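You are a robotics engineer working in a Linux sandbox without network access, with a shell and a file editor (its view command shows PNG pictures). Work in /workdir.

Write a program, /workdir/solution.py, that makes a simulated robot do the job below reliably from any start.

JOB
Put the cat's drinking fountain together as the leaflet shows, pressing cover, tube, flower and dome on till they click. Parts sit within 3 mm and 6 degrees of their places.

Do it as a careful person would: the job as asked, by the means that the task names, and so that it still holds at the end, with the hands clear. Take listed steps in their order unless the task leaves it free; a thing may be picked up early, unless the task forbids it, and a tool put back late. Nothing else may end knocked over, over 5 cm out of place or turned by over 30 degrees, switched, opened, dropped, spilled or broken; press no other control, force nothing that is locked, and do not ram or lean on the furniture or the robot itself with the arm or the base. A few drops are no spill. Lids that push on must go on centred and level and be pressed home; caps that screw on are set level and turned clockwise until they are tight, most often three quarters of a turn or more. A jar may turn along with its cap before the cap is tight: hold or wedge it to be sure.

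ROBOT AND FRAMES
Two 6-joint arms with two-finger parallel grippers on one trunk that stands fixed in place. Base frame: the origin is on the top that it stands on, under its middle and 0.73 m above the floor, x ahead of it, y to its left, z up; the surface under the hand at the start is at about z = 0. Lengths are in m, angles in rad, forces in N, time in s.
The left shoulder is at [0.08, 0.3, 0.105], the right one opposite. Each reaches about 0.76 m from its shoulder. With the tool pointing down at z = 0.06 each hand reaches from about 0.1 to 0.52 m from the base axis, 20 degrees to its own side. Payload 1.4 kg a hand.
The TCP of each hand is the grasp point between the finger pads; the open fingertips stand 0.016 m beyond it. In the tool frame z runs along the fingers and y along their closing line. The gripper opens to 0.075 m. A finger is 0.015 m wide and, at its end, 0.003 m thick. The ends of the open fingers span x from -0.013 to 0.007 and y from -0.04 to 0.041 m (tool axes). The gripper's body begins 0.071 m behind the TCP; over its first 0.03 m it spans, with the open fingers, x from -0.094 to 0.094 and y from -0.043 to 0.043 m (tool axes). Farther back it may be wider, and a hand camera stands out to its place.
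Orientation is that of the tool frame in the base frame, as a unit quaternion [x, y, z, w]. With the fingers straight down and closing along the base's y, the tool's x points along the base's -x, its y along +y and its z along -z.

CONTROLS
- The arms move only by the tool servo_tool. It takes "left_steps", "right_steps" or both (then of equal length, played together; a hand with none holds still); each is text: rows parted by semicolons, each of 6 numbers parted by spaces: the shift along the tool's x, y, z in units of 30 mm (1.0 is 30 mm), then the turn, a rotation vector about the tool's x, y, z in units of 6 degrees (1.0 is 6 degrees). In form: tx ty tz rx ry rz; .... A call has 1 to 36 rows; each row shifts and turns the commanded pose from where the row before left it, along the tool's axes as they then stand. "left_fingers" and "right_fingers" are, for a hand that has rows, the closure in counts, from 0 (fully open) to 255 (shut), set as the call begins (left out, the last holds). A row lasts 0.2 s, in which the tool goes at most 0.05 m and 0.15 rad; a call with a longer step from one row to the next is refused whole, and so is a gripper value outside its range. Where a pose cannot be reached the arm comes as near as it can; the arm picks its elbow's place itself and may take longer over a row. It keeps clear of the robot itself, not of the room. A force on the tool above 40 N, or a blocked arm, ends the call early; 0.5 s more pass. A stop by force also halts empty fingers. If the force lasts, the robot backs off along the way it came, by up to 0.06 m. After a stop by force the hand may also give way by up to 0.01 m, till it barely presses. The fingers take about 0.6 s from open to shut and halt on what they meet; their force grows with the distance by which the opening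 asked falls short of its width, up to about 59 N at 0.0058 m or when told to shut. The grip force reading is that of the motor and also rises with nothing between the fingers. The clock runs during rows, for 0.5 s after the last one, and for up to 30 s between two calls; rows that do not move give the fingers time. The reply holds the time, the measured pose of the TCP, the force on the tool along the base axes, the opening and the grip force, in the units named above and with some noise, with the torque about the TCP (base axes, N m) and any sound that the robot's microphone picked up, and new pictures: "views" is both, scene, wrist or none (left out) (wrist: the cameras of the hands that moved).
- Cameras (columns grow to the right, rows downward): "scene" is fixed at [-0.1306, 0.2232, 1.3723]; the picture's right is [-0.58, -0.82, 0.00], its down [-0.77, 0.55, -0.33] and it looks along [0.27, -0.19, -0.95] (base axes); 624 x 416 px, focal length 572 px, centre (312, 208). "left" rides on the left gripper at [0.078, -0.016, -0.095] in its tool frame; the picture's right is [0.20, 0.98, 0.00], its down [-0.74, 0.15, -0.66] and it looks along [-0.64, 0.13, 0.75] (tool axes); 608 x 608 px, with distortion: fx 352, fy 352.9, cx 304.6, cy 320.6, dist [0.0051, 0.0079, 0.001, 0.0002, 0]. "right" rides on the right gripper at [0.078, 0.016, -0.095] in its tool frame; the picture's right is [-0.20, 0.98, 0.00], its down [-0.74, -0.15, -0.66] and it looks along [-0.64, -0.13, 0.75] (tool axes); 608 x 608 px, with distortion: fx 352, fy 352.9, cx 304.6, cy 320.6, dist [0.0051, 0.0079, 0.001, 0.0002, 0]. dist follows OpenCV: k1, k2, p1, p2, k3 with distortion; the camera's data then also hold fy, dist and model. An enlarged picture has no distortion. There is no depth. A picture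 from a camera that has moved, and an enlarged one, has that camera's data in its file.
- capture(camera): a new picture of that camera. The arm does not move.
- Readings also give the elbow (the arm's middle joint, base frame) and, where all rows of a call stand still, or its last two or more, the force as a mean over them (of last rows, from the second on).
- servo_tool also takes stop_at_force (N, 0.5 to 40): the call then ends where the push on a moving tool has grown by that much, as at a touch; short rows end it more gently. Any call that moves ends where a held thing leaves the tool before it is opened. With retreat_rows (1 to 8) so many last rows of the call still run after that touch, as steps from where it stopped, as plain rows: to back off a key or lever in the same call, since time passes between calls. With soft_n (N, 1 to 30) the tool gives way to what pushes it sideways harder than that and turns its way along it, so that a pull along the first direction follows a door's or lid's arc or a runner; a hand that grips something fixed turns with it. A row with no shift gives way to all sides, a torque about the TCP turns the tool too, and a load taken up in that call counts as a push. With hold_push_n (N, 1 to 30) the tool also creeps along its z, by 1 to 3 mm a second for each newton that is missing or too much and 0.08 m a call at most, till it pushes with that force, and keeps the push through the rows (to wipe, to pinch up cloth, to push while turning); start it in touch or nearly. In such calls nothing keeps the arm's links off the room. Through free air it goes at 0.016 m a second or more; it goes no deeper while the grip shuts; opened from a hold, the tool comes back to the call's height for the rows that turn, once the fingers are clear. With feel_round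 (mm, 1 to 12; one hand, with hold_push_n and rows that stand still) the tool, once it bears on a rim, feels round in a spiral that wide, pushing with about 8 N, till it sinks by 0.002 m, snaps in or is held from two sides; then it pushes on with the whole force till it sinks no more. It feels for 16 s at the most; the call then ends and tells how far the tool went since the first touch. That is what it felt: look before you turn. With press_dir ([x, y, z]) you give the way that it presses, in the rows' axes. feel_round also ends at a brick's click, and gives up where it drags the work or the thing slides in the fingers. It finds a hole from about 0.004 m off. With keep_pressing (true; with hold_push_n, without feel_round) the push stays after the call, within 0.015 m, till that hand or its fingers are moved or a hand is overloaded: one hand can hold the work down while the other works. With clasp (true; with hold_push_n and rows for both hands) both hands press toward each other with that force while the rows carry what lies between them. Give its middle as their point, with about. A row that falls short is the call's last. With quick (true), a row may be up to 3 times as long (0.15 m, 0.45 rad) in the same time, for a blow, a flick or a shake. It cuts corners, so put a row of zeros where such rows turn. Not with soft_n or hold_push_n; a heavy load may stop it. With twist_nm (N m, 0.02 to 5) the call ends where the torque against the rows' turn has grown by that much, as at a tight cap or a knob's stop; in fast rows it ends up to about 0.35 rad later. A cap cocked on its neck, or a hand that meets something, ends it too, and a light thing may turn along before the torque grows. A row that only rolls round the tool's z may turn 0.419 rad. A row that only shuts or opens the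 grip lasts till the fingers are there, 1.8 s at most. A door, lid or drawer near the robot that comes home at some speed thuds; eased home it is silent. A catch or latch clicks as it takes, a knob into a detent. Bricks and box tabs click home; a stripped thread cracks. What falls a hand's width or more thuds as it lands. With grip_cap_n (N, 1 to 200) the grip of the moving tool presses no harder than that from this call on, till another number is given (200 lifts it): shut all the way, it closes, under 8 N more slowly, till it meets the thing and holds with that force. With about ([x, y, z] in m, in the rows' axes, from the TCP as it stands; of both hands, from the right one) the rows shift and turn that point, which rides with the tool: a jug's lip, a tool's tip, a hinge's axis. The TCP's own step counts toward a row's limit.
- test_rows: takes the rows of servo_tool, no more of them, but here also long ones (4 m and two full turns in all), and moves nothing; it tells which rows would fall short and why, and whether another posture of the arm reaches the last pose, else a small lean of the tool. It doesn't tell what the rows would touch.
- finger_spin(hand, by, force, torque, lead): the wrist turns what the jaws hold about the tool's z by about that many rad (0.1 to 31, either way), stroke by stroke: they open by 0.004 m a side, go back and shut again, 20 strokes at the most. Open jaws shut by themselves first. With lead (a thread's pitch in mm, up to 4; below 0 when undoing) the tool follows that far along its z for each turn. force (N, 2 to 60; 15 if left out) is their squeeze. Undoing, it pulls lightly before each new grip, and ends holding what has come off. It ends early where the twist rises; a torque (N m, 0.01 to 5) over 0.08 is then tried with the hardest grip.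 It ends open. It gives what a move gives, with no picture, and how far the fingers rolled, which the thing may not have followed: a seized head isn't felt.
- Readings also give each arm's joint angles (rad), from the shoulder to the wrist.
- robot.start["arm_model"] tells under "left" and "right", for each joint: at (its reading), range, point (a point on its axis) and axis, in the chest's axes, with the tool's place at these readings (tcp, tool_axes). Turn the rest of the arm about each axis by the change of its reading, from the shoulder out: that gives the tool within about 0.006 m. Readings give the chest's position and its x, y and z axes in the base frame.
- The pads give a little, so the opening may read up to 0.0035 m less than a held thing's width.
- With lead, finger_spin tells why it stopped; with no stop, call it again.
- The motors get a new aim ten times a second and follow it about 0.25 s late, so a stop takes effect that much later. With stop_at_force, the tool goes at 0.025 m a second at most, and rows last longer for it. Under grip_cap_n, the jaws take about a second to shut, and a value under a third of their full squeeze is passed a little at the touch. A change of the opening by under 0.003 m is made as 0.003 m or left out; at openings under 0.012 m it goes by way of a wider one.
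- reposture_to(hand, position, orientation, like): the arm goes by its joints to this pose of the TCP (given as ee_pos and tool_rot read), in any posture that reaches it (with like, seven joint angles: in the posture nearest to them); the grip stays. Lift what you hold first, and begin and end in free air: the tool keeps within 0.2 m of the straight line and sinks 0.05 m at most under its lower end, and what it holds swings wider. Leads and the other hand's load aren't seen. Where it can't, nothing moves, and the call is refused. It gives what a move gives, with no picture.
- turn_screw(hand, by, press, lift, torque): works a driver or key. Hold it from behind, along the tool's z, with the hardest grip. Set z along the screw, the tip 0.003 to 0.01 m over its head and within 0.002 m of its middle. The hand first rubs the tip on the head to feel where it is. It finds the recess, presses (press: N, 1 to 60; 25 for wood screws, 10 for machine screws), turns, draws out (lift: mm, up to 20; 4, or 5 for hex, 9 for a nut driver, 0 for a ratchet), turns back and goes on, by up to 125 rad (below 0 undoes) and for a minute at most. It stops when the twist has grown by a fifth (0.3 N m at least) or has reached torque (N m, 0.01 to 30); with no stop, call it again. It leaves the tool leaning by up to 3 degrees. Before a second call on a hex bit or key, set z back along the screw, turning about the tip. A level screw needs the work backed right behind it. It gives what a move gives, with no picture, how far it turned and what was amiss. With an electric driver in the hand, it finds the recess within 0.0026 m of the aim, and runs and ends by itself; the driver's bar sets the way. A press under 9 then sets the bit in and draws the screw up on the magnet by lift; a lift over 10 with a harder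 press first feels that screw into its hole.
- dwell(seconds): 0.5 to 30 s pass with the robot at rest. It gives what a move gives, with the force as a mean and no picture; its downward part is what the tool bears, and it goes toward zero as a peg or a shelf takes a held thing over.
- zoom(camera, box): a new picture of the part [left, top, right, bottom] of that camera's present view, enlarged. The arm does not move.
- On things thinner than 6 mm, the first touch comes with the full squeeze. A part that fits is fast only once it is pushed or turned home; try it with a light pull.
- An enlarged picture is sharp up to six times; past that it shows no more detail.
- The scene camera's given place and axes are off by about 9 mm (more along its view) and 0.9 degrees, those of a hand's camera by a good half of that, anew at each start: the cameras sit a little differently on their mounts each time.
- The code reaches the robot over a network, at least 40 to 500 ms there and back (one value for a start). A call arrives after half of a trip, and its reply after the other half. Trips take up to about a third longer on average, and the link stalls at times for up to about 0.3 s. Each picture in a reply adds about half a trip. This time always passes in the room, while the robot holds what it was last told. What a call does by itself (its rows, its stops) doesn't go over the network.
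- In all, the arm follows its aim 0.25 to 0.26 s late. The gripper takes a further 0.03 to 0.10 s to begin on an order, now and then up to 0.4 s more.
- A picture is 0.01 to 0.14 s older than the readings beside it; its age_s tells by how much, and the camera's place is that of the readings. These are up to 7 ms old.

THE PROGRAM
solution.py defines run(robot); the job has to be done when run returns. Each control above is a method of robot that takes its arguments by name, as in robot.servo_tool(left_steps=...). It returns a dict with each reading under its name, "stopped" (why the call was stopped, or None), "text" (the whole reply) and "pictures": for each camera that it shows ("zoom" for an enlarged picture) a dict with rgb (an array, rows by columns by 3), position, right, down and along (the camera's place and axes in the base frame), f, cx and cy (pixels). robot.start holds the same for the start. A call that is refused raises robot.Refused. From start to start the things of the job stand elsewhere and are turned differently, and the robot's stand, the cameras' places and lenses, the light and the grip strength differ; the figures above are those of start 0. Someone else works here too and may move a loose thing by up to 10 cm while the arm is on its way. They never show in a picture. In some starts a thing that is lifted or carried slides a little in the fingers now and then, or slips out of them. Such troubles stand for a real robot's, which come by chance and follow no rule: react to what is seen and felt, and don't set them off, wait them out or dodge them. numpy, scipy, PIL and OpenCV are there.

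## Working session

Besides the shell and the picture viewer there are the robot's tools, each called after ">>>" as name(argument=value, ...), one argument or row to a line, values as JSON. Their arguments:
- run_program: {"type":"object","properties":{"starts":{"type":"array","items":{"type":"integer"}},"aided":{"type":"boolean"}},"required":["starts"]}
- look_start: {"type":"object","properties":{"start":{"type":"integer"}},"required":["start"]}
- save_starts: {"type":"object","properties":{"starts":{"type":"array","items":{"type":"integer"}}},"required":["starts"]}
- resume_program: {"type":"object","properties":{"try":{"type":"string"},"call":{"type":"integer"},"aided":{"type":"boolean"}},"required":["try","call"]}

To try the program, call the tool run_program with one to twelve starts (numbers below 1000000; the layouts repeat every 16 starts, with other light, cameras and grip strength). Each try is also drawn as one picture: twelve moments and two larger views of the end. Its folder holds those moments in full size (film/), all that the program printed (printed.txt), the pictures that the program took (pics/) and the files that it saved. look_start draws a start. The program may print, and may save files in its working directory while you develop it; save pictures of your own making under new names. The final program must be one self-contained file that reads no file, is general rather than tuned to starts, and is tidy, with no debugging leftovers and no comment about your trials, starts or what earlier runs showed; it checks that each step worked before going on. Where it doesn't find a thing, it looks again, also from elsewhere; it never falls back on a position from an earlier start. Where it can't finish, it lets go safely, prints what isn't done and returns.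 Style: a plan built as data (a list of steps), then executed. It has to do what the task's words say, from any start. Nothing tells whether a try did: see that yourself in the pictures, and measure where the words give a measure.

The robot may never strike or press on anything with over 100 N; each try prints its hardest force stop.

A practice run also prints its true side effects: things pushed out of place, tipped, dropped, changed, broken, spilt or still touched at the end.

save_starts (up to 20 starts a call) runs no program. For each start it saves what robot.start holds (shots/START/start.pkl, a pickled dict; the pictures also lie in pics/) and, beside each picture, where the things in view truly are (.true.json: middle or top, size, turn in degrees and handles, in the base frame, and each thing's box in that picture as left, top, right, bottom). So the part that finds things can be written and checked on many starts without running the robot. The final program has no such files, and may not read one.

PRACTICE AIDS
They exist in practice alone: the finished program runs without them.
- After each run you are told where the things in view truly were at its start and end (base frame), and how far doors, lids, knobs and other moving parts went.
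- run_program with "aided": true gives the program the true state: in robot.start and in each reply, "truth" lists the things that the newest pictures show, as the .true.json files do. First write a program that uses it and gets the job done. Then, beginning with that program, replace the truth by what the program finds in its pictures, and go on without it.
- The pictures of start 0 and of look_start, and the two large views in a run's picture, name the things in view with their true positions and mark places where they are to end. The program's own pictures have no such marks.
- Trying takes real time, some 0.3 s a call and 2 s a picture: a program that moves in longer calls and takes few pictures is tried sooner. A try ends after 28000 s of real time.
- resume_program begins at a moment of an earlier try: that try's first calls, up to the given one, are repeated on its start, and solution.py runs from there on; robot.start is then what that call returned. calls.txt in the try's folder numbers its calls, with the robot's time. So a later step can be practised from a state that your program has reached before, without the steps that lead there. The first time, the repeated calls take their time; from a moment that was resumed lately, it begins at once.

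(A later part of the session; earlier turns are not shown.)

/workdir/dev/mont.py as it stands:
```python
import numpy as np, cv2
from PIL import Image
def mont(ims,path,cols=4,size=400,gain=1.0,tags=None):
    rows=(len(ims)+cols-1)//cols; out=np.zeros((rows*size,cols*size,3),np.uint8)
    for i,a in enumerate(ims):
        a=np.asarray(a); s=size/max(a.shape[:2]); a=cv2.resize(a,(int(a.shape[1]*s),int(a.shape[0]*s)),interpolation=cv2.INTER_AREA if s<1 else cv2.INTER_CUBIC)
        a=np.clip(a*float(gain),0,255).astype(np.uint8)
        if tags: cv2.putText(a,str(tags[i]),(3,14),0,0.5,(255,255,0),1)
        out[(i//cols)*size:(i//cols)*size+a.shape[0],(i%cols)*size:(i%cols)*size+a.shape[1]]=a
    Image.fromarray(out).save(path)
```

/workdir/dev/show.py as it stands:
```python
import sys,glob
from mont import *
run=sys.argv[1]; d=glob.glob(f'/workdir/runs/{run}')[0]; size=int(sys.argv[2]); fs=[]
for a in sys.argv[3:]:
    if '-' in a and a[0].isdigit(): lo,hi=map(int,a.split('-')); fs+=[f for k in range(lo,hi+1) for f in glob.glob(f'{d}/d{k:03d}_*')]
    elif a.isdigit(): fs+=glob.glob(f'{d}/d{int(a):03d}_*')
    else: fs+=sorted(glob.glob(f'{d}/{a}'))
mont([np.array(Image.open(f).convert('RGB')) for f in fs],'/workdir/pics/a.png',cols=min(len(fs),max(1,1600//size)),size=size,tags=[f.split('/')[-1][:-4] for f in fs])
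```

```bash
cd /workdir; sed -n 142,160p src/60_handle.py; cat runs/035_start101/notes.txt | cut -c1-200 | sed -n 220,420p
```

```text
            arm.set_fingers(grasp.opening)
            arm.glide(tool @ BACK)
            raise Mishap(f"the fingers did not close on the {thing.kind}")
        arm.failures.pop()
        arm.held, arm.hold, arm.grip = thing, grasp.hold, right_way_up(shape, grasp.grip)
        thing.pose = None
        if handed:
            giver.held = None
            giver.set_fingers(giver.hold.opening(14))
            giver.glide(giver.tool @ BACK)
        else:
            arm.glide(shifted(arm.tool, 0.025 * Z))
        self.measure_grip(arm)

    def measure_grip(self, arm):
        """Looks at what the hand holds, to see how it sits in the fingers."""
        thing, tool = arm.held, arm.tool
        view = arm.look(surround(thing.shape, tool @ arm.grip, 8 * MM))
        lever = tool[:3, :3] @ (PAD - arm.grip[:3, 3])
#422 t794 measure [-0.1  0.2  1.6  0.5 -0.4  0. ] to home [ 0.4  0.8 21.5  0.8 -1.3  0. ]
#425 t800 compare l pic 96 0.52/107 0.66/199 [ 2.3  1.9 -0.9] [-0.7  2.4  0.7  1.5  0.4  0.3]
#426 t800 compare r pic 97 0.59/91 0.65/180 [-1.1  0.  -0.9] [-0.6  0.1 -0.2  0.5 -0.1  0.8]
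#426 t800 measure [ 0.2 -0.3 -1.4  0.2  0.4  0. ] to home [ 0.8 -0.2 25.3  1.7 -1.5 -0.1]
#426 t800 miss [-0.2  0.9  1.7 -0.1 -0.4  0.1]
#429 t806 compare l pic 98 0.48/105 0.64/201 [ 2.3  1.6 -0.9] [-0.   1.6  0.4  1.7  0.  -0. ]
#430 t806 compare r pic 99 0.60/90 0.64/173 [-0.  -0.9 -1. ] [ 0.  -0.8 -0.6  0.1 -0.1  0.5]
#430 t806 measure [ 0.6 -0.9 -0.4  0.1  0.1 -0.2] to home [ 0.8 -0.1 27.5  1.6 -1.9 -0.2]
#430 t806 miss [-0.3  0.8 -0.5 -0.  -0.1  0.2]
#432 t809 compare l pic 100 0.50/107 0.64/201 [ 2.3  1.9 -1.3] [-0.4  1.1 -0.2  0.2 -0.3  0.1]
#433 t809 compare r pic 101 0.56/91 0.64/181 [-1.  -0.3 -1. ] [-0.5 -0.1 -0.5 -0.1 -0.   0.7]
#433 t809 measure [-0.4  0.5 -0.1 -0.4 -0.  -0. ] to home [ 0.6  0.9 27.2  1.4 -2.   0.2]
#433 t809 miss [-0.1 -0.2 -0.2  0.2  0.  -0.2]
#434 t812 entered [ 0.4  1.1 19.8  0.3 -0.9  0.1] [-5.5, -5.1, 3.4]
#435 t812 compare l pic 102 0.58/107 0.70/188 [ 2.2  2.1 -1.1] [-0.5  1.2  2.   1.2 -0.6  0.2]
#436 t812 compare r pic 103 0.57/89 0.68/174 [-0.5 -0.7  0.2] [-0.6 -0.3  1.5  0.6 -1.4  0.7]
#436 t812 measure [-0.  -0.2  1.8  0.3 -0.4  0. ] to home [ 0.4  1.  21.6  0.6 -1.3  0.2]
#439 t818 compare l pic 104 0.51/107 0.67/199 [ 2.1  2.  -1. ] [-0.9  2.4  0.8  1.3  0.4  0.3]
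#440 t818 compare r pic 105 0.59/91 0.65/184 [-1.  -0.3 -1.1] [-0.7  0.  -0.3  0.3 -0.   0.9]
#440 t818 measure [-0.3  0.5 -1.3  0.1  0.4  0.1] to home [ 0.2  1.  26.1  1.7 -1.6  0.2]
#440 t818 miss [ 0.3 -0.3  0.9 -0.1 -0.4 -0.2]
#441 t821 entered [ 0.5  1.5 20.3  0.9 -0.6  0.3] [-5.0, -3.0, 3.3]
#442 t821 compare l pic 106 0.57/108 0.67/188 [ 2.   2.1 -0.9] [-0.5  1.2  2.   1.  -0.9  0.5]
#443 t821 compare r pic 107 0.57/88 0.69/178 [-0.7 -0.2  0.3] [-0.3  0.1  0.9  1.5 -2.1  0.3]
#443 t821 measure [ 0.1 -0.   1.5  0.2 -0.6 -0.1] to home [ 0.6  1.5 21.8  1.2 -1.2  0.2]
#446 t827 compare l pic 108 0.50/107 0.65/200 [ 2.1  1.9 -1. ] [-0.9  2.1  0.3  1.2  0.4  0.4]
#447 t827 compare r pic 109 0.58/94 0.64/183 [-1.  0. -1.] [-1.5  0.4 -0.1 -0.4 -0.3  0.8]
#447 t827 measure [-0.3  0.3 -1.7 -0.3  0.4  0.1] to home [ 0.4  0.3 26.   1.3 -1.7  0.1]
#447 t827 miss [ 0.1  0.4  1.   0.3 -0.2 -0.1]
#448 t830 entered [-1.   0.6  5.1 -0.6  0.7  0.3] [-3.8, -3.7, -1.8]
#449 t830 compare l pic 110 0.64/99 0.58/215 [ 1.9  1.9 -0.5] [-0.6 -2.8 -1.   0.7 -0.3 -0.3]
#450 t830 compare r pic 111 0.54/81 0.60/216 [-0.7 -0.5 -0.7] [-0.5 -0.7 -0.1  0.2 -0.  -0.2]
#450 t830 measure [-0.5 -0.8  1.1 -0.1  0.1 -0.4] to home [-1.5 -0.1  6.2 -0.7  0.8 -0.1]
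#452 t833 set [ 0.1  1.3  1.4  0.2 -0.2  0. ] [4.1, 3.7, 5.0]
#455 t837 compare r pic 112 0.62/90 0.65/253 [-1.2 -0.8 -1. ] [-0.9  1.5  1.7  2.  -0.7  0.9]
#455 t837 check [-0.8  1.5  1.6  1.9 -0.7  0.9]
#455 t837 STEP first filter True real 2139 cpu 177 rss 364
   truth [([0.243, 0.307, 0.019], 0), ([0.368, -0.05, 0.073], 0)]
CHECKPOINT first filter call 455
#461 t850 inspect filter sup 0.61 n150 err[ 0.5  1.8 -1. ] tilt 0.3/0 pic 113
#473 t867 take filter sup 0.71 n130 err[1.2 0.5 0.2] tilt 0.5/0 pic 114 [ 0.6 -1.4  1.2 -0.6  0.4 -0.2]
#479 t877 reached [-1.   0.1 -1.6 -0.   0.3  0. ]
#480 t880 gap 0.0033
#482 t881 grip filter sup 0.76 n106 err[ 1.3 -0.7  0.2] tilt 1.4/0 pic 115 [-1.3  1.3  2.6 -1.4 -0.9 -0.6]
#485 t885 grip filter sup 0.76 n104 err[ 0.9 -1.9  0.2] tilt 0.3/1 pic 116 [-0.3 -0.1 -0.1  0.1 -0.1 -0. ]
#495 t900 inspect filter sup 0.58 n142 err[ 1.6 -1.9  0.5] tilt 1.0/0 pic 117
#501 t913 take filter sup 0.58 n118 err[ 3.9 -0.1 -0.8] tilt 0.4/0 pic 118 [ 2.3  1.7 -1.3 -1.1 -0.6  0.3]
#506 t920 reached [-0.4  0.1 -2.8  0.   0.2  0.1]
#507 t923 gap 0.0032
#509 t925 grip filter sup 0.61 n94 err[ 3.4 -0.2  0.1] tilt 0.4/0 pic 119 [ 1.5  1.5  2.8  0.1  0.4 -0.4]
#512 t931 grip filter sup 0.54 n95 err[-0.  -1.3  0.6] tilt 0.4/0 pic 120 [ 0.9  0.1 -0.9 -0.3 -0.   0. ]
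#516 t937 compare r pic 121 0.54/100 0.73/195 [ 0.7 -1.3 -0.9] [ 0.2  1.4 -2.1  0.5  0.4 -0.3]
#517 t937 compare l pic 122 0.59/94 0.71/166 [-0.8 -0.7 -0.8] [-0.8 -1.  -0.9 -0.2 -0.   0.5]
#517 t937 measure [-0.8 -0.9 -0.6  0.1  0.2  0.1] to home [ 0.3 -0.5 27.2 -0.1  0.1  0.1]
#523 t950 compare r pic 123 0.54/100 0.73/197 [ 0.7 -1.3 -0.8] [ 0.3  2.1 -2.1  0.1  0.6 -0.2]
#524 t950 compare l pic 124 0.59/95 0.70/155 [-0.5 -0.3 -0.9] [-0.9 -0.5 -0.5 -0.3 -0.   0.3]
#524 t950 measure [ 0.   0.4  0.2 -0.1  0.1 -0. ] to home [ 0.6 -0.8 27.8 -1.7 -1.9 -0.1]
#524 t950 miss [-0.   0.2 -0.7  0.3  0.1  0.1]
#525 t954 entered [-0.7  0.   3.6  0.4  0.7 -0.1] [-2.9, 1.8, -1.3]
#526 t954 compare r pic 125 0.61/69 0.73/235 [ 1.  -1.1 -0.6] [-2.   0.8 -0.7 -0.8 -0.2  0.6]
#527 t954 compare l pic 126 0.56/86 0.70/210 [-0.7  0.1 -1. ] [ 0.8  0.2 -1.   0.7 -1.3  0.3]
#527 t954 measure [-0.9  0.7  0.6 -0.  -0.5  0.1] to home [-1.6  0.7  4.3  0.4  0.2  0. ]
#529 t957 set [ 0.5 -0.8  1.   0.1 -0.3  0. ] [-4.9, 3.6, 1.5]
#532 t960 compare l pic 127 0.59/94 0.76/238 [-0.9  0.4 -0.6] [-0.5 -0.9  2.2 -0.7 -0.2 -1.2]
#532 t960 check [-0.5 -0.9  2.1 -0.7 -0.2 -1.2]
#532 t960 STEP second filter True real 2463 cpu 187 rss 364
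   truth [([0.382, 0.021, 0.073], 0), ([0.369, -0.05, 0.073], 0)]
CHECKPOINT second filter call 532
#533 t960 compare l pic 128 0.72/143 0.59/167 [-1.   1.4 -0.4] [-0.1  1.   0.5 -0.2 -0.5 -0. ]
#534 t960 compare r pic 129 0.71/110 0.54/228 [-0.4 -1.6  0.6] [-1.2 -2.6  2.2  0.8  0.1  0. ]
#534 t960 refer 2 [ 0.2  0.5 -0.5  0.3 -0.1 -0. ]
#540 t972 inspect plate sup 0.80 n207 err[1.  0.3 0.7] tilt 0.2/0 pic 130
#545 t984 take plate sup 0.73 n153 err[ 1.6 -0.9  1. ] tilt 0.3/0 pic 131 [ 0.6 -1.1  0.3  0.4  0.1 -0. ]
#549 t992 reached [-0.4 -0.8  0.3 -0.1  0.1  0.2]
#550 t994 gap 0.0335
#552 t996 grip plate sup 0.81 n128 err[ 2.4 -1.9  1.6] tilt 1.2/1 pic 132 [-0.4 -0.  -1.3 -0.   0.2  0. ]
#558 t1008 grip plate sup 0.83 n125 err[-0.1  0.4  1.4] tilt 0.9/1 pic 133 [ 0.   0.2  0.4  0.1 -0.1 -0. ]
#563 t1019 compare l pic 134 0.60/113 0.53/188 [-1.3  3.6 -1.8] [-0.6  0.9 -1.2 -0.2  0.3 -0. ]
#563 t1019 measure [-0.6  0.6 -1.3 -0.2  0.2 -0. ] to home [ 0.1  0.4 38.9 -0.4  0.4 -0.1]
#566 t1025 compare l pic 135 0.61/230 0.63/197 [-1.4  5.3 -1.2] [ 0.   6.2 -2.3 -0.4  0.8 -0. ]
#566 t1025 measure [-1.1  5.4 -0.8 -0.1  0.3 -0. ] to home [-1.   5.7 38.1 -0.5  0.7 -0. ]
#570 t1033 compare l pic 136 0.53/221 0.64/197 [-1.4  5.2 -1.2] [ 2.3  8.6 -3.7 -0.1  1.7  0. ]
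#570 t1033 measure [ 0.6  2.2 -1.6  0.1  0.5  0. ] to home [-0.   1.8 42.3  1.4 -0.8  0.2]
#570 t1033 miss [-0.4 -2.   0.6 -0.2 -0.6  0. ]
#572 t1036 compare l pic 137 0.53/155 0.66/199 [-1.5  4.9 -1.5] [-3.8  2.5  0.2 -0.6 -1.2 -0.1]
#572 t1036 measure [-0.8 -5.3  3.5 -0.2 -0.9 -0. ] to home [-1.7 -5.  47.4  1.1 -2.3  0.1]
#572 t1036 miss [ 1.2  4.8 -4.4  0.2  0.9  0. ]
#575 t1042 compare l pic 138 0.52/225 0.64/204 [-1.7  4.8 -1.5] [ 1.2  5.8 -3.6 -0.2  1.8  0. ]
#575 t1042 measure [ 0.3  2.3 -3.3  0.1  0.6  0. ] to home [-0.5  2.5 39.7  1.4 -0.7  0.1]
#575 t1042 miss [ 0.  -2.6  3.3 -0.2 -0.7  0. ]
#577 t1044 compare l pic 139 0.52/218 0.65/204 [-1.6  4.9 -1.5] [ 0.2  4.6 -3.9 -0.1  1.9  0. ]
#577 t1044 measure [ 0.3 -0.6 -0.6  0.1  0.4  0. ] to home [ 0.  -0.8 40.5  1.1 -0.6 -0.1]
#577 t1044 miss [-0.4  0.6  2.5  0.1 -0.7  0. ]
#578 t1047 entered [ 1.1 -0.4 27.2 -0.1  0.7 -0.2] [-3.2, -3.3, -1.7]
#579 t1047 compare l pic 140 0.59/187 0.66/201 [-1.6  4.8 -1.5] [ 1.1  5.8 -0.7 -0.2  0.1 -0. ]
#579 t1047 measure [ 0.9  1.   3.  -0.  -0.4 -0. ] to home [ 2.   0.6 30.2 -0.1  0.3 -0.2]
#583 t1055 compare l pic 141 0.49/217 0.64/199 [-1.7  5.1 -1.4] [-1.3  4.5 -4.1  0.   2.4  0.1]
#583 t1055 measure [ 0.1 -1.1 -3.   0.1  0.6  0. ] to home [-0.1 -1.3 39.7  1.3 -0.8  0.2]
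#583 t1055 miss [-0.4  1.1  3.3 -0.1 -0.6  0. ]
#588 t1065 compare l pic 142 0.49/208 0.65/201 [-1.8  5.  -1.4] [ 1.7  4.1 -4.3 -0.1  2.3  0.1]
#588 t1065 measure [ 0.4 -0.4 -0.5  0.   0.4  0. ] to home [ 0.4 -0.4 42.8  1.4 -1.1 -0. ]
#588 t1065 miss [-0.9  0.2  0.2 -0.1 -0.2  0. ]
#591 t1070 compare l pic 143 0.52/206 0.65/200 [-1.8  4.8 -1.4] [ 3.4  6.2 -3.7  0.   2.1  0. ]
#591 t1070 measure [0.5 1.5 0.5 0.1 0.1 0. ] to home [-0.2  1.1 44.1  1.2 -1.1  0.2]
#591 t1070 miss [-0.2 -1.3 -1.1  0.  -0.2  0. ]
#597 t1083 compare l pic 144 0.55/151 0.65/202 [-1.7  4.8 -1.5] [-0.1  4.4 -0.3 -0.4 -0.4 -0. ]
#597 t1083 measure [-0.4 -1.1  3.2 -0.1 -0.9 -0. ] to home [-0.9 -1.2 46.6  1.2 -2.3  0. ]
#597 t1083 miss [ 0.5  1.  -3.6  0.1  1.   0. ]
#598 t1086 entered [ 0.5 -0.  30.5 -0.2 -0.7 -0. ] [-3.3, -3.6, -0.9]
#599 t1086 compare l pic 145 0.69/148 0.64/201 [-1.7  4.6 -1.4] [-0.8  2.5 -0.7 -0.4  0.  -0. ]
#599 t1086 measure [-0.3 -1.8  0.1 -0.1 -0.4 -0. ] to home [ 0.2 -1.9 30.6 -0.2 -1.1 -0. ]
#605 t1098 compare l pic 146 0.56/166 0.65/201 [-1.7  4.9 -1.4] [-1.6  5.  -0.5 -0.5 -0.4 -0. ]
#605 t1098 measure [-0.4  1.8  0.1 -0.1 -0.4 -0. ] to home [-0.6  1.7 44.1  1.5 -1.9  0. ]
#605 t1098 miss [ 0.2 -1.9 -1.1 -0.2  0.6  0. ]
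#607 t1101 compare l pic 147 0.67/202 0.67/201 [-1.8  4.9 -1.4] [-0.5  1.3 -2.2 -0.3  0.9  0. ]
#607 t1101 measure [-0.3 -2.8 -1.5  0.   0.3  0. ] to home [-1.1 -3.3 42.2  1.2 -1.   0.1]
#607 t1101 miss [ 0.7  3.2  0.8  0.  -0.3  0. ]
#611 t1109 compare l pic 148 0.62/205 0.64/201 [-1.8  4.9 -1.4] [ 0.5  6.1 -1.9 -0.3  0.9  0. ]
#611 t1109 measure [-0.3  2.8  0.1  0.   0.1  0. ] to home [-1.4  2.9 42.9  1.1 -1.   0.1]
#611 t1109 miss [ 0.9 -3.1  0.1  0.1 -0.3  0. ]
#614 t1114 compare l pic 149 0.55/214 0.65/201 [-1.9  4.8 -1.4] [-0.4  4.3 -3.2 -0.2  1.5  0. ]
#614 t1114 measure [ 0.1 -0.2 -1.1  0.1  0.4  0. ] to home [-0.4 -0.6 40.   1.1 -0.7  0.1]
#614 t1114 miss [-0.1  0.4  3.   0.1 -0.6  0. ]
#615 t1117 entered [ 0.1 -0.1 28.2  0.1  0.4 -0. ] [-0.6, -1.1, -0.4]
#616 t1117 compare l pic 150 0.56/186 0.65/200 [-1.9  4.6 -1.4] [-2.3  2.4 -1.3 -0.5  0.5 -0. ]
#616 t1117 measure [-0.2 -1.7  1.6 -0.1 -0.2 -0. ] to home [-0.  -1.8 29.8  0.1  0.2 -0. ]
#618 t1120 compare l pic 151 0.53/210 0.65/201 [-2.   4.7 -1.4] [ 1.7  5.3 -3.5 -0.2  1.8  0. ]
#618 t1120 measure [ 0.9  2.4 -1.9  0.   0.4  0. ] to home [-0.   1.9 41.   1.3 -1.1 -0.1]
#618 t1120 miss [-0.4 -2.1  2.  -0.1 -0.3  0. ]
#620 t1123 compare l pic 152 0.59/206 0.64/201 [-2.   4.9 -1.3] [ 2.4  7.4 -3.1 -0.2  1.5  0. ]
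#620 t1123 measure [0.7 2.1 0.2 0.  0.1 0. ] to home [ 0.1  1.9 42.2  1.2 -0.9 -0. ]
#620 t1123 miss [-0.5 -2.1  0.8  0.1 -0.5  0. ]
#622 t1126 compare l pic 153 0.58/197 0.66/201 [-2.   4.8 -1.4] [-1.7  3.3 -3.1 -0.2  1.5  0. ]
#622 t1126 measure [-0.7 -3.3  0.1  0.   0.1  0. ] to home [-1.3 -3.7 43.7  1.2 -1.2  0.1]
#622 t1126 miss [ 0.9  3.6 -0.7  0.  -0.2  0. ]
#625 t1131 compare l pic 154 0.52/203 0.66/200 [-2.   4.6 -1.4] [ 2.7  5.  -3.1 -0.2  1.7  0. ]
#625 t1131 measure [ 0.4  0.8 -0.1  0.   0.1  0. ] to home [-0.1  1.  44.7  1.4 -1.5  0. ]
#625 t1131 miss [-0.4 -1.2 -1.7 -0.2  0.1  0. ]
#626 t1134 entered [ 1.4  1.  21.6 -0.8  0.8 -0.2] [-2.6, -2.5, -2.7]
#627 t1134 compare l pic 155 0.71/149 0.64/201 [-2.   4.6 -1.3] [-1.4  0.9 -0.8 -0.4  0.1 -0. ]
#627 t1134 measure [-0.1 -3.2  2.2 -0.1 -0.6  0. ] to home [ 1.3 -2.3 23.8 -0.8  0.3 -0.2]
#629 t1137 set [ 1.4  0.4 -0.   0.   0.1 -0.1] [2.7, 2.6, 3.7]
#633 t1141 compare r pic 156 0.84/115 0.49/146 [-1.2  1.2 -3.9] [-0.1 -0.3 -2.8  0.2 -0.1 -0. ]
#633 t1141 check [-0.1 -0.3 -2.7  0.2 -0.1 -0. ]
#634 t1141 compare l pic 157 0.79/89 0.69/172 [-1.5  4.6 -4.5] [ 0.7 -0.6 -2.9 -0.3 -0.1 -0. ]
#634 t1141 check [-0.1 -0.4 -2.8 -0.  -0.1 -0. ]
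#637 t1148 compare r pic 158 0.71/137 0.44/192 [-2.2  3.  -4.1] [-0.2  0.3 -2.8 -0.1 -0.1 -0. ]
#637 t1148 check [-0.2 -0.3 -2.6 -0.1 -0.1 -0. ]
#642 t1170 compare r pic 159 0.83/179 0.53/193 [ 0.5  0.1 -4.2] [ 0.1 -0.4 -3.   0.1 -0.2 -0. ]
#642 t1170 check [-0.1 -0.2 -2.6 -0.  -0.1 -0. ]
plate: the plate does not sit in its place
#643 t1170 compare r pic 160 0.77/121 0.52/194 [ 0.4  0.1 -4.2] [ 0.2 -0.3 -2.4 -0.3 -0.5 -0. ]
#646 t1178 compare r pic 161 0.74/116 0.44/157 [-1.9  2.2 -3.9] [-0.4 -0.2 -2.2 -0.1  0.4  0. ]
#646 t1178 refer 2 [-0.2 -0.1 -1.8 -0.1  0.  -0. ]
#652 t1189 inspect plate sup 0.83 n180 err[ 2.2 -1.9  1.2] tilt 0.1/0 pic 162
#660 t1207 take plate sup 0.79 n139 err[ 0.8 -0.2  0.6] tilt 0.3/0 pic 163 [-1.4  1.7 -0.6 -0.1 -0.2  0. ]
#667 t1220 reached [-0.  -0.8  1.5 -0.1 -0.  -0.1]
#668 t1223 gap 0.0329
#670 t1224 grip plate sup 0.77 n127 err[1.4 0.5 1.6] tilt 0.2/0 pic 164 [ 1.5  1.7  2.3  0.   0.6 -0.1]
#673 t1226 grip plate sup 0.81 n127 err[0.8 0.4 0.8] tilt 0.6/1 pic 165 [ 0.3 -0.2 -0.2 -0.1 -0.1  0. ]
#678 t1238 compare r pic 166 0.73/137 0.66/205 [-1.8 -1.4 -1.7] [-3.  -1.7 -0.9  0.5  0.2 -0. ]
#678 t1238 measure [-2.5 -0.9 -0.9  0.4  0.1 -0. ] to home [-1.8 -0.6 41.7  0.6  0.2  0.2]
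#681 t1246 compare r pic 167 0.64/101 0.59/158 [-1.3 -1.8 -2. ] [-1.7 -0.8 -0.5  0.4  0.  -0. ]
#681 t1246 measure [ 0.2  0.1  0.5  0.  -0.  -0. ] to home [-1.6 -0.5 42.2  0.5  0.1 -0. ]
#687 t1258 compare r pic 168 0.63/103 0.62/153 [-1.6 -1.7 -2. ] [-1.7 -0.4 -0.6  0.2  0.1  0. ]
#687 t1258 measure [ 0.1  0.4 -0.  -0.1 -0.  -0. ] to home [-0.6  0.2 43.4 -1.2 -1.3  0.1]
#687 t1258 miss [ 0.3 -0.  -0.4  0.1  0.1 -0. ]
#688 t1261 entered [ 0.5 -0.4 22.3  0.7  0.7  0. ] [-4.8, 3.7, -3.6]
#689 t1261 compare r pic 169 0.59/116 0.68/120 [-1.7 -1.7 -2. ] [-2.2 -0.3 -0.9  0.3 -0.  -0. ]
#689 t1261 measure [-0.1  0.1 -0.4 -0.  -0.  -0. ] to home [ 0.4 -0.3 21.9  0.6  0.6  0. ]
#691 t1264 set [ 0.7 -0.7  1.6 -0.1 -0.2 -0.1] [-2.8, 1.7, 1.4]
#695 t1268 compare l pic 170 0.82/114 0.46/148 [-2.3 -0.4 -4. ] [ 0.2 -0.4 -1.  -0.2 -0.2  0. ]
#695 t1268 check [ 0.1 -0.4 -1.  -0.2 -0.2  0. ]
#695 t1268 STEP plate True real 3266 cpu 223 rss 364
   truth [([0.376, -0.014, 0.09], 0)]
CHECKPOINT plate call 695
#696 t1268 compare l pic 171 0.78/112 0.82/113 [-2.5 -0.1 -2.9] [ 1.9 -1.4 -0.5 -1.1 -1.3 -0. ]
#697 t1268 compare r pic 172 0.69/50 0.85/108 [-1.8 -1.4 -4.1] [-0.9  0.7  0.   0.6  0.1  0. ]
#697 t1268 refer 2 [ 0.6 -0.2 -0.  -0.3 -0.3 -0. ]
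#703 t1285 inspect flower sup 0.76 n325 err[ 1.2 -1.1  0.9] tilt 0.1/0 pic 173
#708 t1296 take flower sup 0.74 n327 err[ 0.9 -1.6  1.3] tilt 0.4/0 pic 174 [-0.4 -0.5  0.4 -0.1  0.5  0.2]
#710 t1300 reached [ 0.1  0.8  0.1  0.1 -0.1  0. ]
#711 t1303 gap 0.0231
#713 t1305 grip flower sup 0.69 n249 err[ 1.4 -1.8  1.6] tilt 0.4/0 pic 175 [ 0.5  0.3 -1.  -0.2 -0.   0.3]
#716 t1312 grip flower sup 0.65 n254 err[-1.3 -0.4  0.8] tilt 0.2/0 pic 176 [-0.6  0.9 -0.1 -0.1  0.1 -0.1]
#720 t1322 compare r pic 177 0.64/210 0.79/135 [-3.8  1.  -3.9] [-1.6 -0.5 -2.8  0.3  0.1 -0.3]
#721 t1322 compare l pic 178 0.69/248 0.88/99 [-1.3 -0.3 -2.9] [-1.5 -0.3 -2.8 -0.2 -0.2  0.2]
#721 t1322 measure [-1.6 -0.3 -2.9  0.  -0.  -0.1] to home [-1.6 -0.7  8.6  0.2  0.3 -0.3]
#723 t1325 compare r pic 179 0.65/207 0.80/140 [-3.8  1.  -3.8] [-1.1  0.2 -3.   0.2  0.1 -0.1]
#724 t1325 compare l pic 180 0.66/253 0.88/102 [-1.1 -0.2 -2.9] [-1.   0.4 -3.1 -0.3 -0.1  0.2]
#724 t1325 measure [ 0.5  0.7 -0.2 -0.1  0.   0. ] to home [ 0.1  1.  12.3 -0.1 -0.5  0.1]
#724 t1325 miss [-0.3 -0.8  1.7 -0.4 -0.1 -0. ]
#727 t1331 compare r pic 181 0.65/208 0.82/141 [-3.6  1.  -4.1] [-1.4 -0.3 -3.   0.3  0.1 -0.2]
#728 t1331 compare l pic 182 0.66/251 0.85/104 [-1.  -0.2 -2.7] [-1.3 -0.2 -3.1 -0.3 -0.1  0.2]
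#728 t1331 measure [-0.3 -0.4  0.   0.   0.   0. ] to home [ 0.1  0.  13.8 -0.6 -0.7 -0.2]
#728 t1331 miss [-0.3  0.1  0.2  0.1  0.1 -0. ]
#729 t1333 entered [ 1.  -0.1  6.5  0.1  0.1  0.2] [-6.0, 4.3, -1.5]
#730 t1333 compare r pic 183 0.65/206 0.79/135 [-3.7  0.9 -4.1] [-2.3 -0.3 -2.4  0.7  0.6 -0.3]
#731 t1333 compare l pic 184 0.66/250 0.87/97 [-2.1 -0.6 -2.5] [-2.2 -0.2 -2.5  0.2  0.6  0. ]
#731 t1333 measure [-0.8 -0.2  0.4  0.2  0.3 -0.1] to home [ 0.2 -0.3  6.9  0.4  0.4  0.1]
#734 t1339 compare r pic 185 0.64/206 0.80/141 [-3.7  0.9 -4. ] [-1.7 -0.2 -2.9  0.8  0.8 -0.1]
```

```bash
cd /workdir; cat runs/035_start101/notes.txt | cut -c1-200 | sed -n 420,500p; cd dev; python show.py 035_start101 400 134-137 148 155 166 167 177 178 183 184
```

```text
#734 t1339 compare r pic 185 0.64/206 0.80/141 [-3.7  0.9 -4. ] [-1.7 -0.2 -2.9  0.8  0.8 -0.1]
#735 t1339 compare l pic 186 0.67/252 0.88/102 [-1.3 -0.2 -3. ] [-1.6  0.  -3.   0.3  0.6  0.2]
#735 t1339 measure [ 0.4  0.2 -0.3  0.2  0.2  0. ] to home [ 0.3  0.9 12.7 -0.4 -0.2 -0. ]
#735 t1339 miss [-0.5 -0.7  1.3 -0.1 -0.3 -0. ]
#737 t1343 compare r pic 187 0.65/199 0.79/143 [-3.7  0.9 -4.1] [-1.8 -0.1 -2.8  0.8  0.6 -0.3]
#738 t1343 compare l pic 188 0.64/253 0.84/102 [-1.4 -0.3 -2.6] [-1.7  0.  -2.8  0.2  0.5  0.1]
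#738 t1343 measure [-0.1  0.1  0.2  0.1  0.  -0. ] to home [-0.5  0.7 15.3 -0.4 -0.5  0.1]
#738 t1343 miss [ 0.3 -0.5 -1.3 -0.1 -0.  -0. ]
#739 t1345 entered [0.3 0.1 4.8 0.4 0.5 0. ] [-3.9, 3.6, -1.0]
#740 t1345 compare r pic 189 0.65/209 0.81/132 [-3.7  0.9 -4. ] [-2.2  0.  -2.8  0.8  0.7 -0.2]
#741 t1345 compare l pic 190 0.68/252 0.85/96 [-1.9 -0.6 -2.7] [-2.2  0.1 -2.9  0.3  0.4  0.2]
#741 t1345 measure [-0.4 -0.  -0.1  0.1  0.  -0. ] to home [-0.1  0.1  4.7  0.4  0.5  0. ]
#746 t1357 push 8 False [ 0.1  0.6 -0.6  0.2 -0.   0. ] [3.1, -2.5, 8.8]
#747 t1358 push 13 False [-0.5  0.8 -1.2  0.4  0.1 -0.1] [3.6, -1.8, 14.5]
#748 t1360 push 18 False [-0.7  1.4 -1.8  0.6  0.2 -0. ] [0.1, -0.3, 16.1]
#749 t1361 push 23 False [-1.2  2.5 -2.4  0.9  0.3 -0. ] [-1.9, 0.8, 19.4]
#750 t1363 push 28 False [-2.4  3.9 -5.4  1.5  0.9  0. ] [-0.5, -0.8, 24.0]
#751 t1364 push 33 False [-2.9  4.5 -9.1  1.9  1.3  0. ] [-0.2, -0.7, 28.3]
#752 t1366   !! stopped in row 4 (left hand): the arm was blocked; the commanded pose is now the measured one None
flower: the left arm's push ended early (stopped in row 4 (left hand): the arm was blocked; the commanded pose is now the measured one)
#756 t1368 grip flower sup 0.62 n251 err[ 0.1 -0.7  1.3] tilt 1.8/2 pic 191 [ 0.2  0.   0.   0.3  0.4 -0.3]
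#762 t1382 compare r pic 192 0.67/230 0.85/149 [-0.6 -1.  -3. ] [-0.7 -1.6 -2.8  0.6  0.3 -0. ]
#763 t1382 compare l pic 193 0.63/252 0.87/99 [-0.6 -1.7 -2.9] [-0.7 -1.6 -2.8 -0.3 -0.1 -0. ]
#763 t1382 measure [-0.7 -1.6 -2.8  0.1  0.1 -0. ] to home [-1.8 -0.9  9.   0.5  0.4 -0.2]
#767 t1390 compare r pic 194 0.66/222 0.83/151 [-0.6 -1.3 -3.2] [-0.6 -1.5 -2.7  0.4  0.2  0.1]
#768 t1390 compare l pic 195 0.65/252 0.85/104 [-0.8 -1.4 -2.8] [-0.6 -1.4 -2.7 -0.3 -0.2 -0.1]
#768 t1390 measure [ 0.   0.2  0.  -0.  -0.  -0. ] to home [-0.1  0.9 14.2 -0.5 -0.6 -0.2]
#768 t1390 miss [-0.1 -0.8 -0.2  0.   0.  -0. ]
#774 t1404 compare r pic 196 0.67/224 0.83/151 [-0.7 -1.  -3.2] [-0.9 -1.6 -2.3  0.4  0.2 -0.1]
#775 t1404 compare l pic 197 0.64/252 0.85/104 [-0.8 -1.8 -2.7] [-1.  -1.4 -2.4 -0.4 -0.2 -0.2]
#775 t1404 measure [-0.3 -0.   0.3 -0.  -0.  -0. ] to home [-0.6 -0.2 14.2 -0.4 -0.6 -0. ]
#775 t1404 miss [ 0.4  0.4 -0.2 -0.1 -0.  -0. ]
#776 t1406 entered [ 0.3 -0.8  4.2  0.3  0.2 -0.1] [0.7, -0.7, 1.4]
#777 t1406 compare r pic 198 0.68/231 0.86/149 [-0.8 -1.  -3.2] [-0.9 -1.8 -2.5  0.3  0.1  0. ]
#778 t1406 compare l pic 199 0.66/254 0.88/96 [-1.  -1.6 -2.7] [-1.  -1.7 -2.6 -0.4 -0.2 -0.1]
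#778 t1406 measure [-0.  -0.3 -0.1 -0.  -0.   0. ] to home [ 0.2 -1.1  4.   0.3  0.2 -0.1]
#783 t1418 push 8 False [-0.2 -0.1 -0.5 -0.  -0.2 -0. ] [0.8, 0.0, 7.7]
#784 t1419 push 13 False [-0.8  0.5 -1.1  0.2  0.   0. ] [-0.5, -1.4, 12.9]
#785 t1421 push 18 False [-1.1  1.1 -1.7  0.5  0.1  0. ] [-2.4, 0.4, 15.3]
#786 t1422 push 23 False [-1.7  2.3 -3.   0.7  0.3  0. ] [-0.9, 0.7, 20.4]
#787 t1424 push 28 False [-2.7  3.4 -6.1  1.3  0.9 -0. ] [1.5, -1.6, 26.0]
#788 t1425 push 33 False [-3.4  3.5 -9.2  1.7  1.2 -0. ] [-0.6, 1.4, 27.7]
#789 t1426   !! stopped in row 4 (left hand): the arm was blocked; the commanded pose is now the measured one None
flower: the left arm's push ended early (stopped in row 4 (left hand): the arm was blocked; the commanded pose is now the measured one)
#793 t1429 grip flower sup 0.66 n254 err[-0.4 -0.3  1. ] tilt 1.3/2 pic 200 [ 0.3 -0.1  0.   0.  -0.4 -0. ]
#800 t1445 compare r pic 201 0.67/223 0.87/145 [-0.4 -1.6 -3.2] [-0.3 -1.7 -2.6  0.6  0.4  0.1]
#801 t1445 compare l pic 202 0.66/254 0.86/100 [-0.4 -1.5 -2.7] [-0.3 -1.6 -2.6 -0.2 -0.  -0. ]
#801 t1445 measure [-0.3 -1.6 -2.7  0.2  0.1  0. ] to home [-0.7 -1.3 10.8  0.5  0.2  0. ]
#808 t1461 compare r pic 203 0.65/223 0.86/150 [-0.6 -1.2 -3.1] [-0.4 -1.4 -2.4  0.6  0.4  0.2]
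#809 t1461 compare l pic 204 0.65/253 0.85/100 [-0.5 -1.2 -2.7] [-0.4 -1.2 -2.5 -0.1  0.  -0. ]
#809 t1461 measure [-0.1  0.4  0.1  0.   0.   0. ] to home [ 0.2  0.  12.6 -0.4 -0.5 -0.1]
#809 t1461 miss [-0.4  0.1  1.4 -0.1 -0.1 -0. ]
#810 t1464 entered [ 0.2 -0.6  3.5  0.4  0.3  0. ] [-7.9, 6.6, -4.5]
#811 t1464 compare r pic 205 0.68/224 0.88/148 [-0.6 -1.2 -3. ] [-0.1 -1.2 -2.4  0.4  0.4  0.1]
#812 t1464 compare l pic 206 0.63/251 0.85/96 [-0.9 -1.5 -2.5] [-0.  -1.  -2.5 -0.3 -0.  -0.1]
#812 t1464 measure [ 0.3  0.2  0.  -0.1  0.  -0. ] to home [ 0.5 -0.4  3.5  0.3  0.3  0. ]
#817 t1475 push 8 False [ 0.3  0.1 -0.7  0.1  0.1  0. ] [3.9, -3.0, 9.0]
#818 t1477 push 13 False [ 0.2  0.6 -1.3  0.2  0.1  0. ] [-0.5, 0.6, 11.0]
#819 t1478 push 18 False [ 0.1  0.9 -2.   0.4  0.1 -0.1] [2.2, -1.2, 17.9]
#820 t1480 push 23 False [-1.   2.  -3.1  0.8  0.4 -0.1] [0.3, 0.6, 19.9]
#821 t1481 push 28 False [-2.5  3.1 -7.2  1.4  0.9 -0. ] [-1.6, 1.2, 23.0]
#822 t1482 push 33 False [-2.8  3.5 -9.3  1.7  1.2 -0. ] [1.9, -1.5, 29.1]
#823 t1484   !! stopped in row 4 (left hand): the arm was blocked; the commanded pose is now the measured one None
flower: the left arm's push ended early (stopped in row 4 (left hand): the arm was blocked; the commanded pose is now the measured one)
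#828 t1488 grip flower sup 0.64 n253 err[-1.  -0.4  0.7] tilt 1.5/2 pic 207 [-0.2  0.1 -0.1  0.1  0.  -0. ]
#832 t1497 compare r pic 208 0.67/207 0.83/139 [-1.8 -1.5 -4.3] [-0.8 -1.7 -2.6  0.5  0.1 -0.1]
#833 t1497 compare l pic 209 0.67/252 0.88/102 [-0.7 -1.8 -2.7] [-0.7 -1.7 -2.6 -0.  -0.1 -0. ]
#833 t1497 measure [-0.7 -1.7 -2.5  0.2  0.  -0.1] to home [-1.4 -0.2  8.3  1.4  0.6 -0.1]
#837 t1505 compare r pic 210 0.67/198 0.78/147 [-1.9 -1.5 -4.2] [-0.2 -1.4 -2.4  0.1 -0.3 -0.1]
#838 t1505 compare l pic 211 0.65/253 0.85/102 [-0.4 -1.1 -2.8] [-0.2 -1.2 -2.5 -0.4 -0.4 -0.1]
#838 t1505 measure [ 0.5  0.5  0.  -0.2 -0.2 -0. ] to home [-0.2  0.8 15.8 -0.6 -0.9 -0.1]
#838 t1505 miss [ 0.  -0.6 -1.8  0.1  0.3 -0. ]
#839 t1508 entered [1.1 0.6 4.2 0.4 0.  0. ] [-5.1, 5.3, -2.5]
#840 t1508 compare r pic 212 0.66/207 0.85/135 [-1.9 -1.5 -4.3] [-0.7 -1.9 -2.5 -0.2 -0.4 -0.2]
#841 t1508 compare l pic 213 0.68/252 0.86/97 [-0.9 -1.4 -2.6] [-0.7 -2.1 -2.4 -0.8 -0.5 -0.1]
#841 t1508 measure [-0.4 -0.7  0.  -0.3 -0.1 -0.1] to home [ 0.7 -0.1  4.2  0.2 -0.1 -0. ]
#846 t1520 push 8 False [-0.1  0.3 -0.7  0.1 -0.  -0. ] [-1.2, 1.4, 6.0]
#847 t1522 push 13 False [-0.4  0.8 -1.3  0.4  0.1  0. ] [-4.6, 5.1, 7.2]
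#848 t1523 push 18 False [-0.6  1.2 -1.6  0.4  0.2  0. ] [-1.0, -0.1, 15.4]
#849 t1524 push 23 False [-1.3  2.5 -2.2  0.8  0.4 -0.1] [-3.7, 2.7, 18.2]
#850 t1526 push 28 False [-2.5  3.1 -6.5  1.3  1.  -0.1] [-1.2, 0.4, 23.4]
```

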